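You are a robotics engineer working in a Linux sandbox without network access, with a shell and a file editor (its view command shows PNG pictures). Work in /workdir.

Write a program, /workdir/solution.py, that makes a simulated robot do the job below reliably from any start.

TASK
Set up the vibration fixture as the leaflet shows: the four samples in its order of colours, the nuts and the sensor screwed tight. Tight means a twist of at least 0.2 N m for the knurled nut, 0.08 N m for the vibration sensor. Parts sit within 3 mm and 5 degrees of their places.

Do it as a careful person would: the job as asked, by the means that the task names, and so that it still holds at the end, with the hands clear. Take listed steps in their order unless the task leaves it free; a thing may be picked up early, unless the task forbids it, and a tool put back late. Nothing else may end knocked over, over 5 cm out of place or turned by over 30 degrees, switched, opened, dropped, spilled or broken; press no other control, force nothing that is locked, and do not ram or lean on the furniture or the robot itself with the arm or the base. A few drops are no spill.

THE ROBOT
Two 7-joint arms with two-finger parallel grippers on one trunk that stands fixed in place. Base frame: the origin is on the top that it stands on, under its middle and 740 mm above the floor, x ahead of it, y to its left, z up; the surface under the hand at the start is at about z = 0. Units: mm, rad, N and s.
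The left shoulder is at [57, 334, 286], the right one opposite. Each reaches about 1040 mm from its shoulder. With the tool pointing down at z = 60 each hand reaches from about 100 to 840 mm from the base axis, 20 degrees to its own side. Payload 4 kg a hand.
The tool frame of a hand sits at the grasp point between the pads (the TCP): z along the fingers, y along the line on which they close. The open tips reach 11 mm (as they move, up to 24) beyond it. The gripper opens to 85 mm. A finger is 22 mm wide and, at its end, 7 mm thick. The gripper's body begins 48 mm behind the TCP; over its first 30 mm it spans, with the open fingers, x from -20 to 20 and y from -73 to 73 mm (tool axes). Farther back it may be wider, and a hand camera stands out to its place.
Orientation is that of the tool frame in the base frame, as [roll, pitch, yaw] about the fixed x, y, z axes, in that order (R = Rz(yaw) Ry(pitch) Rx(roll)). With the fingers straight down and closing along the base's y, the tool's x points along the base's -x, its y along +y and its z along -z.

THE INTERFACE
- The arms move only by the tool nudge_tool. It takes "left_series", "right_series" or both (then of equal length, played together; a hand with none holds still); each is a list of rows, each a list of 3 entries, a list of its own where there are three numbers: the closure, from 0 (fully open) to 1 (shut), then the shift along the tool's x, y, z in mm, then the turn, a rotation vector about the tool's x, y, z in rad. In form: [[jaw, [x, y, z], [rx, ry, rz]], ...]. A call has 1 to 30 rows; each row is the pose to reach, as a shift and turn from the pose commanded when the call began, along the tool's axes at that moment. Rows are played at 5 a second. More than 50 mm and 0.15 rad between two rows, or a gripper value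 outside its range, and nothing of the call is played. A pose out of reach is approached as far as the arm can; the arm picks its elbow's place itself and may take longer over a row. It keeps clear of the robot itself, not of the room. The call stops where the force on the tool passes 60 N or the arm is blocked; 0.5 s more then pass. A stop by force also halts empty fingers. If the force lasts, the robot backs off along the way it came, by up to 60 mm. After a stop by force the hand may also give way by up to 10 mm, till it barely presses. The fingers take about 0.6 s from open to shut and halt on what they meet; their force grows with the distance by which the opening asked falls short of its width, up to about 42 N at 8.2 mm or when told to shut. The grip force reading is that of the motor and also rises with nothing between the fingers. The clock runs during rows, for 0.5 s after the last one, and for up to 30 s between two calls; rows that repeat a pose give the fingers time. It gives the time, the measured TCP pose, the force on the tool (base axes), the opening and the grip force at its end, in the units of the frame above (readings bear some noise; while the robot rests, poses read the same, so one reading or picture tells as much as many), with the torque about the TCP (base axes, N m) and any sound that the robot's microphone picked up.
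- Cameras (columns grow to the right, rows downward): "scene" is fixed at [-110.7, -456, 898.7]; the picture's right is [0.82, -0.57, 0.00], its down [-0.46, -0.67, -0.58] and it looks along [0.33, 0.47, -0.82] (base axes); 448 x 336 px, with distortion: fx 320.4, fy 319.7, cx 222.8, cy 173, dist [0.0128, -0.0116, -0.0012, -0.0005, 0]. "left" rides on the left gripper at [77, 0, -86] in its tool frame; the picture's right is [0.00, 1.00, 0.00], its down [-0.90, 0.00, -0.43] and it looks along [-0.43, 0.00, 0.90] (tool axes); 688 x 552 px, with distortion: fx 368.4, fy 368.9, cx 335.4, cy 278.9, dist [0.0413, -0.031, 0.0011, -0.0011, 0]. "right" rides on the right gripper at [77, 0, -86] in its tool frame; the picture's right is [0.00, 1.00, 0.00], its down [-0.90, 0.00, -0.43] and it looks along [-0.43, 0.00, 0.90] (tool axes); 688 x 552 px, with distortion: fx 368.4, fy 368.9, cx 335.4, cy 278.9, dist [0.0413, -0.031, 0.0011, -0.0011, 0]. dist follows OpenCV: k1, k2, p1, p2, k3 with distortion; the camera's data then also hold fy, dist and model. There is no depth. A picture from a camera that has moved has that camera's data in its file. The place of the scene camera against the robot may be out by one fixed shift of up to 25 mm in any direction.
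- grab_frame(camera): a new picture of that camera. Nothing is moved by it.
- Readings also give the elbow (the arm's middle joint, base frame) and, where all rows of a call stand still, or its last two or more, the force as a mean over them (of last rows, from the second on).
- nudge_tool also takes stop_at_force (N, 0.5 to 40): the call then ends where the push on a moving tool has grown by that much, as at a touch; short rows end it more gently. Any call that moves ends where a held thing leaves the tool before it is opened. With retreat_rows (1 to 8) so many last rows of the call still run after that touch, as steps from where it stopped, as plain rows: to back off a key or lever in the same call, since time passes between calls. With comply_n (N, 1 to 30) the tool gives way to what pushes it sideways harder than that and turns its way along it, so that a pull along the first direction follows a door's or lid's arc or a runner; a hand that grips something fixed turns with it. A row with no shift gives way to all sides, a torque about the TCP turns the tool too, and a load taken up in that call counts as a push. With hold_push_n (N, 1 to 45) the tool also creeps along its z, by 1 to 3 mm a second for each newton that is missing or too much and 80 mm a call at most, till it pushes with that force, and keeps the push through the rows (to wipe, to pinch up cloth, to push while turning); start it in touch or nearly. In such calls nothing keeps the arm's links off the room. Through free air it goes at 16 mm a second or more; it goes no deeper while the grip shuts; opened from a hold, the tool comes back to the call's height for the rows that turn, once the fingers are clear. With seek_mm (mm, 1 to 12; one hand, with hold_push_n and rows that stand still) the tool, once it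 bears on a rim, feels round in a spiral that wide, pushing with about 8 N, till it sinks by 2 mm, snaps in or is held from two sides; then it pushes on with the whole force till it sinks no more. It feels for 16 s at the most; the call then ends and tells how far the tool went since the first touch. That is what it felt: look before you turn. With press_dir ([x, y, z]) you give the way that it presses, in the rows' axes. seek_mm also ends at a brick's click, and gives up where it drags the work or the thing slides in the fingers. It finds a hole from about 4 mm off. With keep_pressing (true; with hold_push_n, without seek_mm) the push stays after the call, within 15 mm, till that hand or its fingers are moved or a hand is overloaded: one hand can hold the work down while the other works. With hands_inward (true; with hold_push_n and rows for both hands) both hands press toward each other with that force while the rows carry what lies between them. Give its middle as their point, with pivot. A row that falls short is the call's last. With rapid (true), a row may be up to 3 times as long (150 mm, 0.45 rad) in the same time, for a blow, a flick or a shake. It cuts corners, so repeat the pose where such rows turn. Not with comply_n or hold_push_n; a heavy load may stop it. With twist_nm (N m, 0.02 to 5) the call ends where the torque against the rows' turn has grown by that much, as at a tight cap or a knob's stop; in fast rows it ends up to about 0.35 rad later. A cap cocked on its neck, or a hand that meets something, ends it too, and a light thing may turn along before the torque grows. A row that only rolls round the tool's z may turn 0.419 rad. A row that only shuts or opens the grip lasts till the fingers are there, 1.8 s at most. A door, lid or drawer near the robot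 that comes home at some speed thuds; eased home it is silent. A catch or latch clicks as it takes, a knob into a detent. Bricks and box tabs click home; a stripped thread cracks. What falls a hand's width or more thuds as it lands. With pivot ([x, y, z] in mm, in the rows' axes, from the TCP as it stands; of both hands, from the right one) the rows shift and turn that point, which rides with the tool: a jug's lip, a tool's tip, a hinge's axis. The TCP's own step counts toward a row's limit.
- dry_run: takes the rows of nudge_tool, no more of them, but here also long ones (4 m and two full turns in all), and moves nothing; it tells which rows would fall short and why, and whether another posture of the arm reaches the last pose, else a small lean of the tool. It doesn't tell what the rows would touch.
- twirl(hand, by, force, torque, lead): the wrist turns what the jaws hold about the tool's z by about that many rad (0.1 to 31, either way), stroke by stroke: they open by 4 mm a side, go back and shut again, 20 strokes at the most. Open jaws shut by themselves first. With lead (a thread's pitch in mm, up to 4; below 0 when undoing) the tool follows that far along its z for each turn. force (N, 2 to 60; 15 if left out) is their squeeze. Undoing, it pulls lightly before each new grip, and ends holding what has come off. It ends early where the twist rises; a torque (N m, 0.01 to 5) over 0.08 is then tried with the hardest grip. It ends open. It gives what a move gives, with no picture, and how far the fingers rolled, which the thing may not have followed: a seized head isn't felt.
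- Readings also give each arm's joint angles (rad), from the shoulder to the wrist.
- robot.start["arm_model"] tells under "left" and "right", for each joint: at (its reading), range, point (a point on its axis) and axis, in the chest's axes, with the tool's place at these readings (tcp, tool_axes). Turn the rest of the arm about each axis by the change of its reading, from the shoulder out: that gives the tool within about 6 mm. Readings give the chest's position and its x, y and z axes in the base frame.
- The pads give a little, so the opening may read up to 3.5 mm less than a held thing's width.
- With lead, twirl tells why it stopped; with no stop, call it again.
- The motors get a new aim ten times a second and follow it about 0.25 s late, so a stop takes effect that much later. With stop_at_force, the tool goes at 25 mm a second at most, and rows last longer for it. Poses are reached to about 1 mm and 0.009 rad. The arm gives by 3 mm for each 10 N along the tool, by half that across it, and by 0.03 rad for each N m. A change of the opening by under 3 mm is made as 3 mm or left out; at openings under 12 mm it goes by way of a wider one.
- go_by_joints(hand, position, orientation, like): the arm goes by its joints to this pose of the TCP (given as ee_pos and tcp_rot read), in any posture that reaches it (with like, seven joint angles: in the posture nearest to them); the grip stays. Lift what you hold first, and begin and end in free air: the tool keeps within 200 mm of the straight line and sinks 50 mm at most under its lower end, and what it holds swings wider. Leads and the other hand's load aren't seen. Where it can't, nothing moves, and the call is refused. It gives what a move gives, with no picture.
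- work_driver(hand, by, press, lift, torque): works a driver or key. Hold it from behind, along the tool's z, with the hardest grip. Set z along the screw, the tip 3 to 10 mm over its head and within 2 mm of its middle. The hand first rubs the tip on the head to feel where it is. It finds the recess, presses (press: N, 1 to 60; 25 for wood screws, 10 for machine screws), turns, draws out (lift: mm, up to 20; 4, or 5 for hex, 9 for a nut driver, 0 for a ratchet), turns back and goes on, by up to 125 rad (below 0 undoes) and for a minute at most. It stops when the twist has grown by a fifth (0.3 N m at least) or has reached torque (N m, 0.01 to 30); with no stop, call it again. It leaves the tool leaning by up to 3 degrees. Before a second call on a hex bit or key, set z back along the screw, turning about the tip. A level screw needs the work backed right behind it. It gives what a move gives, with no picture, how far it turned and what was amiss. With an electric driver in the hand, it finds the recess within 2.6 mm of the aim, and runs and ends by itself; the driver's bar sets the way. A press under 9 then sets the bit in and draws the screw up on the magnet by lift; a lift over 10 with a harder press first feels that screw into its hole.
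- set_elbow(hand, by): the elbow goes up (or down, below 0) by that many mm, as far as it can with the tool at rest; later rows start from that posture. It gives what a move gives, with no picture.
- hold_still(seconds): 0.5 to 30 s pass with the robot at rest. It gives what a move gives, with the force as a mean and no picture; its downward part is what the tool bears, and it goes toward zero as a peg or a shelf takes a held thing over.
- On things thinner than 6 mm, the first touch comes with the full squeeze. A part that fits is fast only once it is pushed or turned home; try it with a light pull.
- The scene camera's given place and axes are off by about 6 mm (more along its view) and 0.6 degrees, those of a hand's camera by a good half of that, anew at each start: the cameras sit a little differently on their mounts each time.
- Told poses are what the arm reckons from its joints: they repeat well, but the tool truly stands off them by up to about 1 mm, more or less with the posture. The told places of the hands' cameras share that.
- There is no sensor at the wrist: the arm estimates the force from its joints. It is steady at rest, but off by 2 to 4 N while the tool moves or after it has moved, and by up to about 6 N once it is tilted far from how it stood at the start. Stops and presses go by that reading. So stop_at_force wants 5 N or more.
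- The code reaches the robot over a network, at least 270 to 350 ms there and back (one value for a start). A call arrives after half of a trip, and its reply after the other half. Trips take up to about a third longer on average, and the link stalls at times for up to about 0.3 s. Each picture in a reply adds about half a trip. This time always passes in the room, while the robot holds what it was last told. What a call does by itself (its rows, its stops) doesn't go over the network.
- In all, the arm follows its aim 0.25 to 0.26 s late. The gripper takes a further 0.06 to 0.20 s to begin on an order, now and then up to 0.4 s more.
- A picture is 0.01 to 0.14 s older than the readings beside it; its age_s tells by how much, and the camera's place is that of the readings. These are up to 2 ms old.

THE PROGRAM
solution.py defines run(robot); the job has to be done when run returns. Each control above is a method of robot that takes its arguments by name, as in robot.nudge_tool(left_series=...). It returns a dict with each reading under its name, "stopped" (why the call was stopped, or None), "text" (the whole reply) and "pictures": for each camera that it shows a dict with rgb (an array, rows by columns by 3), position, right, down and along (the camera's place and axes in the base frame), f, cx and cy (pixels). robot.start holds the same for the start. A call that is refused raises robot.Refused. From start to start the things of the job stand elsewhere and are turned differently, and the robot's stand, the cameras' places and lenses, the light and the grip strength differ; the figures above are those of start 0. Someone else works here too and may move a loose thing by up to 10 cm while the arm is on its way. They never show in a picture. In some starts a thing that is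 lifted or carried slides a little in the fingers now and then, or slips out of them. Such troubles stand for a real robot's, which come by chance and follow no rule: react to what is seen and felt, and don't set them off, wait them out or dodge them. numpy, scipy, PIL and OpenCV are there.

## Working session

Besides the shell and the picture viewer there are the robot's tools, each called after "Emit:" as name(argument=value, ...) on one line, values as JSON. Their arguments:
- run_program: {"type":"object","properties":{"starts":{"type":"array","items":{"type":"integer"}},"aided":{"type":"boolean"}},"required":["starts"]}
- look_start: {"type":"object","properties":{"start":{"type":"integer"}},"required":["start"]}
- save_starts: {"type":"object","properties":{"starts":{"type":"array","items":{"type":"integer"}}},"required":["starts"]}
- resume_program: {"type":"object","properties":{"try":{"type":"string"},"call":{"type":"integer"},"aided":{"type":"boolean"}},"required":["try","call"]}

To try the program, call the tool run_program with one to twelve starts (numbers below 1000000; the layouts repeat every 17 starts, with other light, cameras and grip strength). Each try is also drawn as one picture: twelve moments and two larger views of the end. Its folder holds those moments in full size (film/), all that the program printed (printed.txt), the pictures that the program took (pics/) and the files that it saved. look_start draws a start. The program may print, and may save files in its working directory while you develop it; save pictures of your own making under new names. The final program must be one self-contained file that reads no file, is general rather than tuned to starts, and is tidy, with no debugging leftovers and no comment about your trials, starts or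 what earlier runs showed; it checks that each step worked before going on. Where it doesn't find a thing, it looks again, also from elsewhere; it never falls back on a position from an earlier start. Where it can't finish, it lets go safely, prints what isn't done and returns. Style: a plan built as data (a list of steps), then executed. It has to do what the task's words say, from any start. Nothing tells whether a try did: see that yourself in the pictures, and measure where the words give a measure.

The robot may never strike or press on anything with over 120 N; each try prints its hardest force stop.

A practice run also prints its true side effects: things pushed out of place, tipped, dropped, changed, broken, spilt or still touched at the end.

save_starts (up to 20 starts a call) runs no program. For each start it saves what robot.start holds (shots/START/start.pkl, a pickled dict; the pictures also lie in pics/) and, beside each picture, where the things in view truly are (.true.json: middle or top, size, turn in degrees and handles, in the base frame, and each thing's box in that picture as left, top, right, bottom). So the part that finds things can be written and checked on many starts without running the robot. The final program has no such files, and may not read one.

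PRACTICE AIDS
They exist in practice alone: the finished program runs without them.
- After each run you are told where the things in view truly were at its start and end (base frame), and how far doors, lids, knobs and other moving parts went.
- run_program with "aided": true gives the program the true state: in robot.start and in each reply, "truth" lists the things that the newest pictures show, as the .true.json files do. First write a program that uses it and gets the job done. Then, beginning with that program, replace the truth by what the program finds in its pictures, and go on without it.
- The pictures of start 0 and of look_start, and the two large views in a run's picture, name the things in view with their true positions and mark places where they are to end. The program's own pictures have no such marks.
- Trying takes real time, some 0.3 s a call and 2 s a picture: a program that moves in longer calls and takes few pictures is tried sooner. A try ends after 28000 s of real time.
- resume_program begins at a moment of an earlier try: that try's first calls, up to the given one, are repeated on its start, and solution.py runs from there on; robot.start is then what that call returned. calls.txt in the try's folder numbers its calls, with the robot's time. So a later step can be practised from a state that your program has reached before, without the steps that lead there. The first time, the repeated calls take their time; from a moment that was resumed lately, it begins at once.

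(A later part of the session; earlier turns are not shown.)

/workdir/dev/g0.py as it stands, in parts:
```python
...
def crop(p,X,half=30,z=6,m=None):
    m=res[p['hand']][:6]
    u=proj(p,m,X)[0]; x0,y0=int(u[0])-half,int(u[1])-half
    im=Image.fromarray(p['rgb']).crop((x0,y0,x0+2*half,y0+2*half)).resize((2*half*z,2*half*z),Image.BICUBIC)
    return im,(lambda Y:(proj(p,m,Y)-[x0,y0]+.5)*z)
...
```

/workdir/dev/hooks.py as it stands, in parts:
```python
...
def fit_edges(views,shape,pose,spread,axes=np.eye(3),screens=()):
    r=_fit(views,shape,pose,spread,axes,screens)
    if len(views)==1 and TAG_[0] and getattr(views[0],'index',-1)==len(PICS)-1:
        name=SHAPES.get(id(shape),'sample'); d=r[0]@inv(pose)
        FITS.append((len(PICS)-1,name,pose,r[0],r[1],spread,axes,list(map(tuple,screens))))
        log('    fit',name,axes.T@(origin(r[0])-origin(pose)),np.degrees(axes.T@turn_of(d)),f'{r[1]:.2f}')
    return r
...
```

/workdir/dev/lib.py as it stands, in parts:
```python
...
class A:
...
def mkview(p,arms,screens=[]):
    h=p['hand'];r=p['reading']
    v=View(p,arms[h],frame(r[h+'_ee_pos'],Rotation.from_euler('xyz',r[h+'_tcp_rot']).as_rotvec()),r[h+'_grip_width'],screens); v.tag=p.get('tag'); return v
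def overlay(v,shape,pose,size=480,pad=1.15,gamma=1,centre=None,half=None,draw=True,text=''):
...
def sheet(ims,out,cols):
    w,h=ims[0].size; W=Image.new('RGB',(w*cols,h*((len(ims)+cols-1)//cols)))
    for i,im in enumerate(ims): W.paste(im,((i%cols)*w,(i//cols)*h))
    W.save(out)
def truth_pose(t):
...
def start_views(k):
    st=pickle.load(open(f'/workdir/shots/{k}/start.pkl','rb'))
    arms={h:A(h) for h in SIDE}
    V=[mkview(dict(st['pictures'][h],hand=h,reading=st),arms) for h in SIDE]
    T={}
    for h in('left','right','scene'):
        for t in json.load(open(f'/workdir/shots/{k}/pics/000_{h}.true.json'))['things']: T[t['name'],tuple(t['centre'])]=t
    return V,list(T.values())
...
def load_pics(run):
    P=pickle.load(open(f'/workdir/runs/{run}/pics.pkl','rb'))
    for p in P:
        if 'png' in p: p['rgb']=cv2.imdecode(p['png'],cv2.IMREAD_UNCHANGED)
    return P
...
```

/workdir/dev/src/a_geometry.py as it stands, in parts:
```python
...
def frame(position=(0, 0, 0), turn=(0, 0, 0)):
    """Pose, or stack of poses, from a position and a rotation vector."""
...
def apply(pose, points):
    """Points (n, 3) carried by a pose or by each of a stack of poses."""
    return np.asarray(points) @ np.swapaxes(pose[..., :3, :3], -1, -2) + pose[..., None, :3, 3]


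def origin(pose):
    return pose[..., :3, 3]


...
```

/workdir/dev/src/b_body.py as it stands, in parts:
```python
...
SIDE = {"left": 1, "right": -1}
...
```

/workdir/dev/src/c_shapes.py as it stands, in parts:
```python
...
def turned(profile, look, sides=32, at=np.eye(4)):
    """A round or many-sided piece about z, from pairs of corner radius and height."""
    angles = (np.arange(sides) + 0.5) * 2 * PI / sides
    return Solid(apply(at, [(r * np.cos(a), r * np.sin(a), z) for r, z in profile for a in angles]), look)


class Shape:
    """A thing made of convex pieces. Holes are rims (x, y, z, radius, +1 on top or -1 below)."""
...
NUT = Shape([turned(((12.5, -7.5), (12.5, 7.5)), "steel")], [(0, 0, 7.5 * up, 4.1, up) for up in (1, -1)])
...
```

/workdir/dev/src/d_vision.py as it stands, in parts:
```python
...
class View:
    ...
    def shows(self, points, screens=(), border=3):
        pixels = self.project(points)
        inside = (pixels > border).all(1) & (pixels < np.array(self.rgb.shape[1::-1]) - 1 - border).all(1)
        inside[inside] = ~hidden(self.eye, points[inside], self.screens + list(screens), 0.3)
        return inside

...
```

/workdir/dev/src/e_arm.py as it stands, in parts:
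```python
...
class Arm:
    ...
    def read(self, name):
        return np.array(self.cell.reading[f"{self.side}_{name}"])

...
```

View /workdir/dev/m1.png

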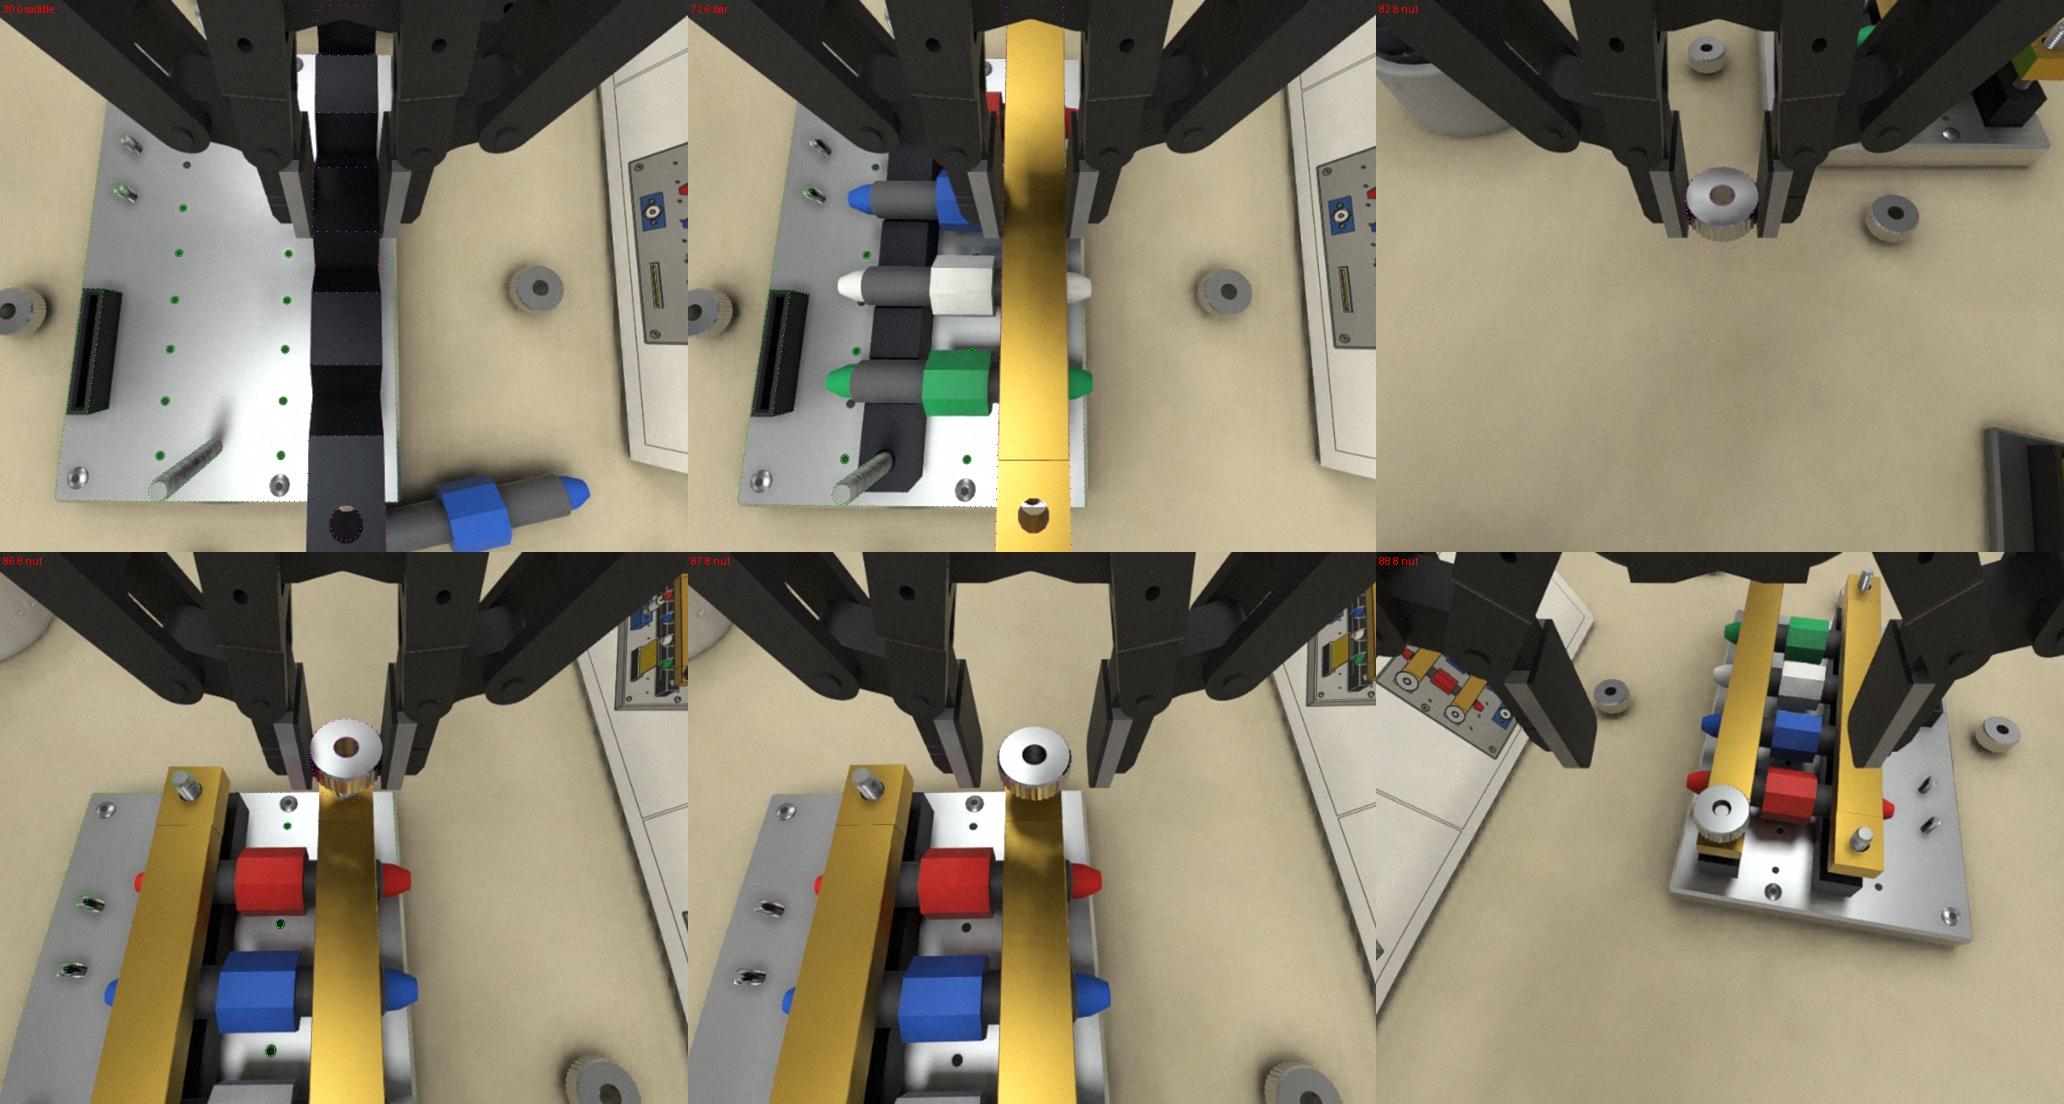

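```bash
cd /workdir && for r in 0 11 13; do grep -h "STEP\|'stop_at_force': 7" runs/009_start$r/log.txt | cut -c9-150 | paste -sd' ' | sed 's/=== /\n/g' | sed "s/{'stop_at_force': 7.0}//g" | cut -c1-330; done; awk '/STEP 1 /,/Traceback/' runs/009_start11/log.txt | cut -c9-300; awk '/STEP 7 /,/Traceback/' runs/009_start13/log.txt | cut -c9-300; cat > dev/t.py <<'EOF'
exec(open('dev/lib.py').read())
ims=[]
P=load_pics('009_start0')
for i,c in((82,(342,350)),(86,(342,345)),(87,(342,340))): ims.append(Image.fromarray(P[i]['rgb']).crop((c[0]-70,c[1]-70,c[0]+70,c[1]+70)).rotate(180).resize((560,560),Image.BICUBIC))
for r in('009_start11','009_start13'): ims.append(Image.fromarray(load_pics(r)[-1]['rgb']).rotate(180).resize((560,450)).crop((0,0,560,560)))
sheet(ims,'dev/m1.png',3)
EOF
python3 dev/t.py
```

```text
STEP 0 saddle call 119 147 nudge l15  t=311 [331.7  54.9  46.8] F [2.3 0.1 2. ] M [ 0.07  0.   -0.18] w 22.0  
STEP 1 saddle call 151 179 nudge l15  t=360 [268.2  54.8  47.5] F [ 1.8  1.  -0.1] M [-0.05  0.23  0.01] w 22.0 left joints allow a turn about  
STEP 2 red sample call 183 211 nudge l7  t=404 [300.8 112.8  58.4] F [-0.9  1.1  3.6] M [-0.32 -0.06  0.31] w 26.6  
STEP 3 blue sample call 215 243 nudge l7  t=446 [299.7  70.7  58.3] F [-0.3  2.5  3.3] M [-0.12  0.17  0.27] w 26.6  
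STEP 4 white sample call 247 277 nudge r7  t=499 [300.1  29.9  62.2] F [-3.5  1.3  1.8] M [ 0.06 -0.14 -0.07] w 26.6  
STEP 5 green sample call 281 312 nudge l7  t=556 [294.6 -12.4  60.9] F [0.3 3.2 5.2] M [-0.36  0.25 -0.11] w 26.6  
STEP 6 bar call 316 345 nudge l7  t=605 [331.7  56.4  78. ] F [0.7 0.8 3. ] M [-0.08  0.21 -0.05] w 22.0  
STEP 7 bar call 349 377 nudge l7  t=651 [267.4  55.3  77.8] F [0.9 0.6 4.2] M [-0.23  0.06  0.02] w 22.0  
STEP 8 nut call 381 409 nudge l4  t=694 [331.6 144.1  98.5] F [0.4 1.8 0.8] M [-0.32  0.03  0.16] w 25.9 left joints allow a turn about the  
STEP 9 nut call 418

STEP 0 saddle call 76 110 nudge r15  t=226 [332.1  44.7  47. ] F [-0.1  1.7  0. ] M [-0.45 -0.05  0.25] w 21.9  
STEP 1 saddle call 114

STEP 0 saddle call 102 132 nudge r15  t=282 [332.5  46.   47.2] F [-1.3  0.5  1.3] M [-0.21 -0.1   0.04] w 22.1  
STEP 1 saddle call 136 164 nudge r15  t=328 [268.1  46.2  49.1] F [0.5 0.3 2.4] M [-0.17  0.04  0.08] w 22.1  
STEP 2 red sample call 168 196 nudge r7  t=370 [300.6 113.9  59.8] F [0.2 2.9 0.1] M [-0.27  0.15 -0.14] w 26.8  
STEP 3 blue sample call 200 214 nudge r4  t=400 [ 298.9 -200.4   29.9] F [0.  1.9 4. ] M [ 0.04 -0.13  0.07] w 26.8  245 nudge r7  t=441 [305.8  71.6  62.1] F [-0.8  1.1  0.4] M [-0.04 -0.28  0.  ] w 26.8 right joints allow a turn about  
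STEP 4 white sample call 249 282 nudge l7  t=495 [300.9  29.4  61.1] F [-0.8 -2.1  0.9] M [ 0.37  0.   -0.24] w 26.8 left joints allow a turn about t 
STEP 5 green sample call 286 317 nudge r7  t=547 [300.4 -12.7  60.1] F [0.4 2.  1.2] M [-0.08  0.19 -0.12] w 26.8  
STEP 6 bar call 321 352 nudge l7  t=601 [332.4  55.   78. ] F [-1.4  0.8  4.4] M [-0.24 -0.24 -0.15] w 22.1  
STEP 7 bar call 356
=== STEP 1 saddle call 114
> take right saddle [250. 236.  10.] grip 0
116 nudge r17  t=237 [233.7 234.4  93.3] F [1.  1.3 1.3] M [-0.21  0.23  0.2 ] w 85.2 
117 PIC 30 right
    fit SADDLE [-0.74 -0.18  0.  ] [0.   0.   0.04] 0.99
    fit SADDLE [-0.74 -0.18  0.  ] [0.   0.   0.04] 0.99
118 nudge r3  t=239 [234.  234.2  93.6] F [1.  1.3 1.4] M [-0.19  0.24  0.21] w 36.7 
119 nudge r1  t=240 [233.1 233.2  92.6] F [1.1 0.6 0.5] M [-0.06  0.21  0.21] w 36.7 
120 nudge r6 {'stop_at_force': 10.0} t=244 [243.9 236.5  43.6] F [-1.6  2.3  1.1] M [-0.34 -0.1  -0.04] w 36.7 right joints allow a turn about the tool's z of: [2.094, -5.061] stopped in row 6 (right hand): the force on the tool changed by as much as was asked; the commanded pose now lies on
< TROUBLE take the fingers met something on their way to the saddle
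Traceback (most recent call last):
=== STEP 7 bar call 356
> take left bar [334. 352.   6.] grip 0
358 nudge l17  t=611 [349.  351.5  91.2] F [-2.1 -1.4  1.5] M [ 0.22 -0.27 -0.18] w 84.8 
359 PIC 75 left
    fit BAR [-0.6  -1.33  0.  ] [0.   0.   0.14] 0.90
    fit BAR [-0.61 -1.33  0.  ] [0.   0.   0.14] 0.90
360 nudge l3  t=614 [349.3 351.3  91.3] F [-1.2 -1.4  1.1] M [ 0.21 -0.06 -0.21] w 36.9 
361 nudge l1  t=614 [349.7 350.4  91.5] F [-0.7 -0.7  2.1] M [ 0.12  0.01 -0.24] w 36.9 
362 nudge l6 {'stop_at_force': 10.0} t=618 [337.5 350.4  28.8] F [-2.9 -0.9  2.3] M [ 0.22 -0.35 -0.18] w 36.9 
363 nudge l3  t=620 [337.6 350.4  28.9] F [-3.  -0.9  2.3] M [ 0.21 -0.35 -0.18] w 0.0 
364 nudge l3  t=622 [337.6 350.4  28.9] F [-3.  -0.9  2.3] M [ 0.21 -0.36 -0.18] w 36.9 
< TROUBLE take the fingers did not close on the bar as they should
Traceback (most recent call last):
```

View /workdir/dev/m1.png

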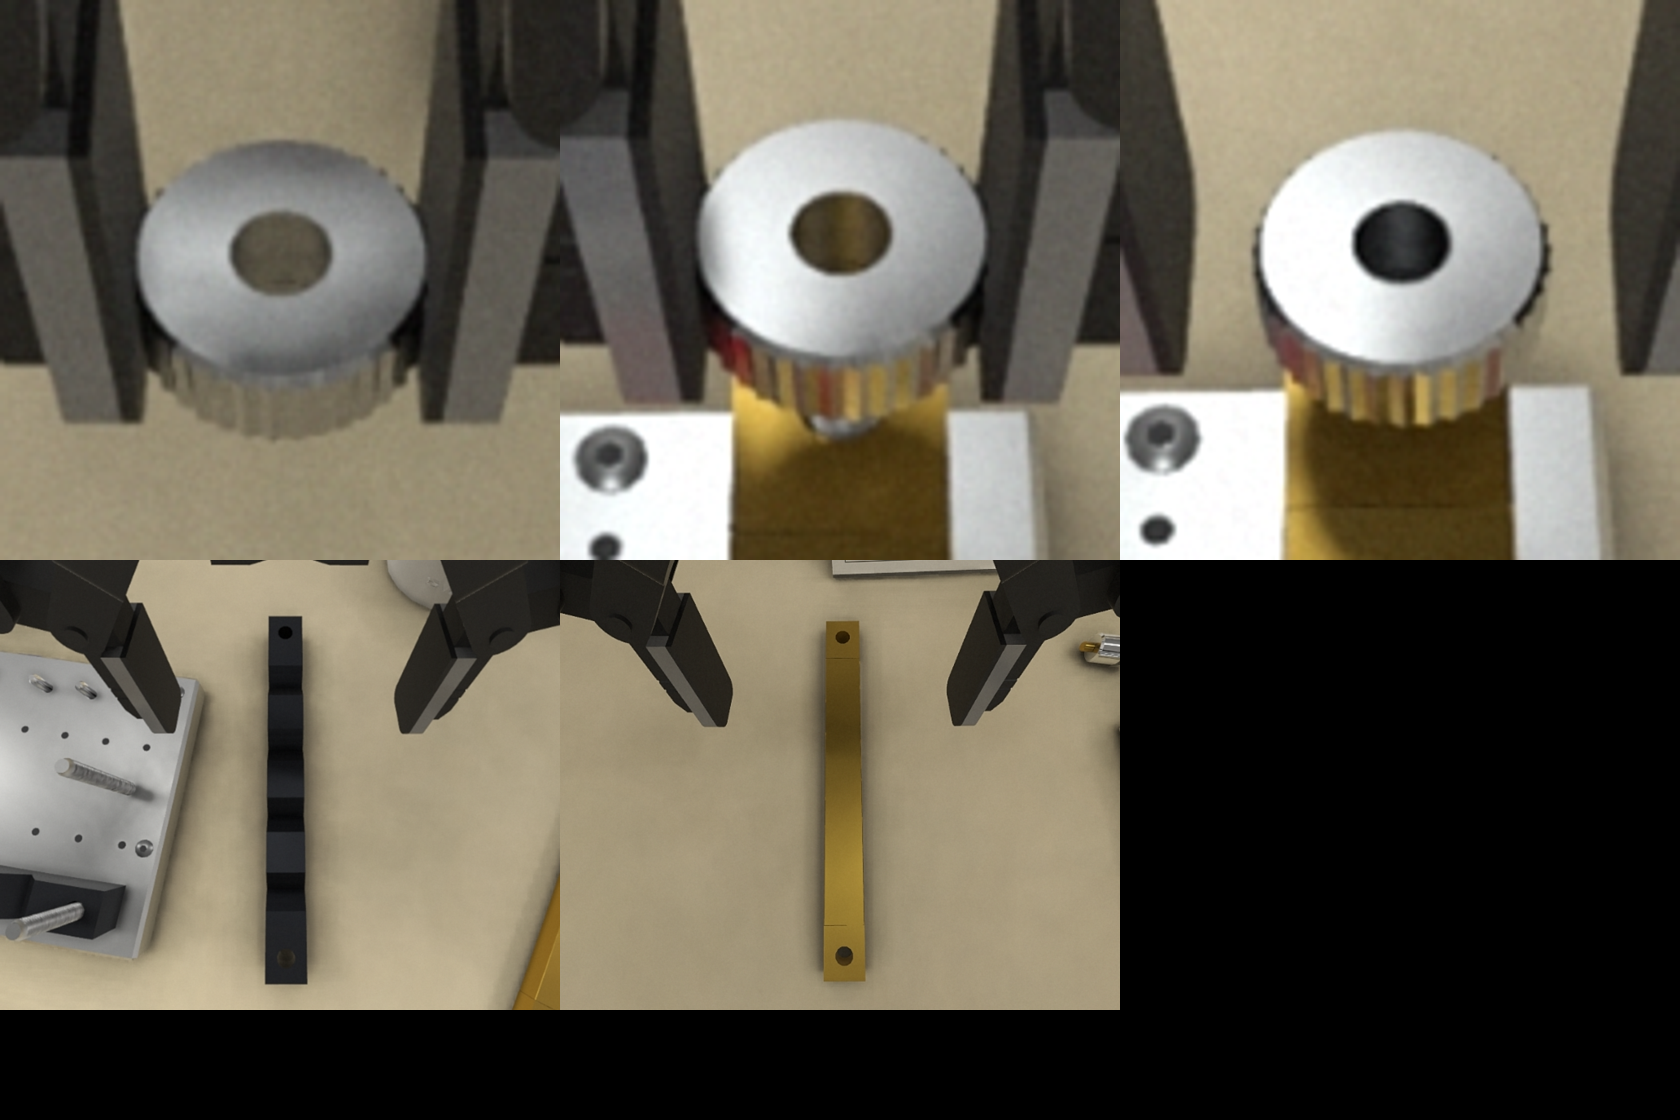

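```bash
cd /workdir && cat > dev/t.py <<'EOF'
exec(open('dev/lib.py').read())
ims=[]
P=load_pics('006_start10'); arms={h:A(h) for h in SIDE}
arms['left'].mount=frame((-1.29,.6,-2.08),np.radians((-.15,.03,.11))); arms['right'].mount=frame((0,4.4,-1.14),np.radians((0,.58,.1)))
V=[mkview(p,arms) for p in P if p['hand']!='scene']
_,T=start_views(10)
N=Shape([turned(((12.2,7.5),(12.9,6.7),(12.9,-3.5)),'steel'),turned(((8,-7.5),(8,-3.5)),None)],[(0,0,7.5,4.1,1)])
L=[]
for t in T:
    if t['name']=='knurled nut':
        pose=truth_pose(t)[1]
        for v in V:
            d=v.eye-origin(pose)
            if v.shows(apply(pose,NUT.skin)).all() and norm(d)<330: L.append((d[2]/norm(d),v,pose))
L.sort(key=lambda x:x[0])
for e,v,pose in L[:5]:
    p,su=fit_edges([v],N,pose,(2,2,0,0,0,0)); ims+=[overlay(v,N,p,size=380,pad=1.5,draw=d,gamma=.8,text=f'{e:.2f}').rotate(180) for d in(False,True)]
sheet(ims[::2]+ims[1::2],'dev/m1.png',5)
EOF
python3 dev/t.py
```

```text
(no output)
```

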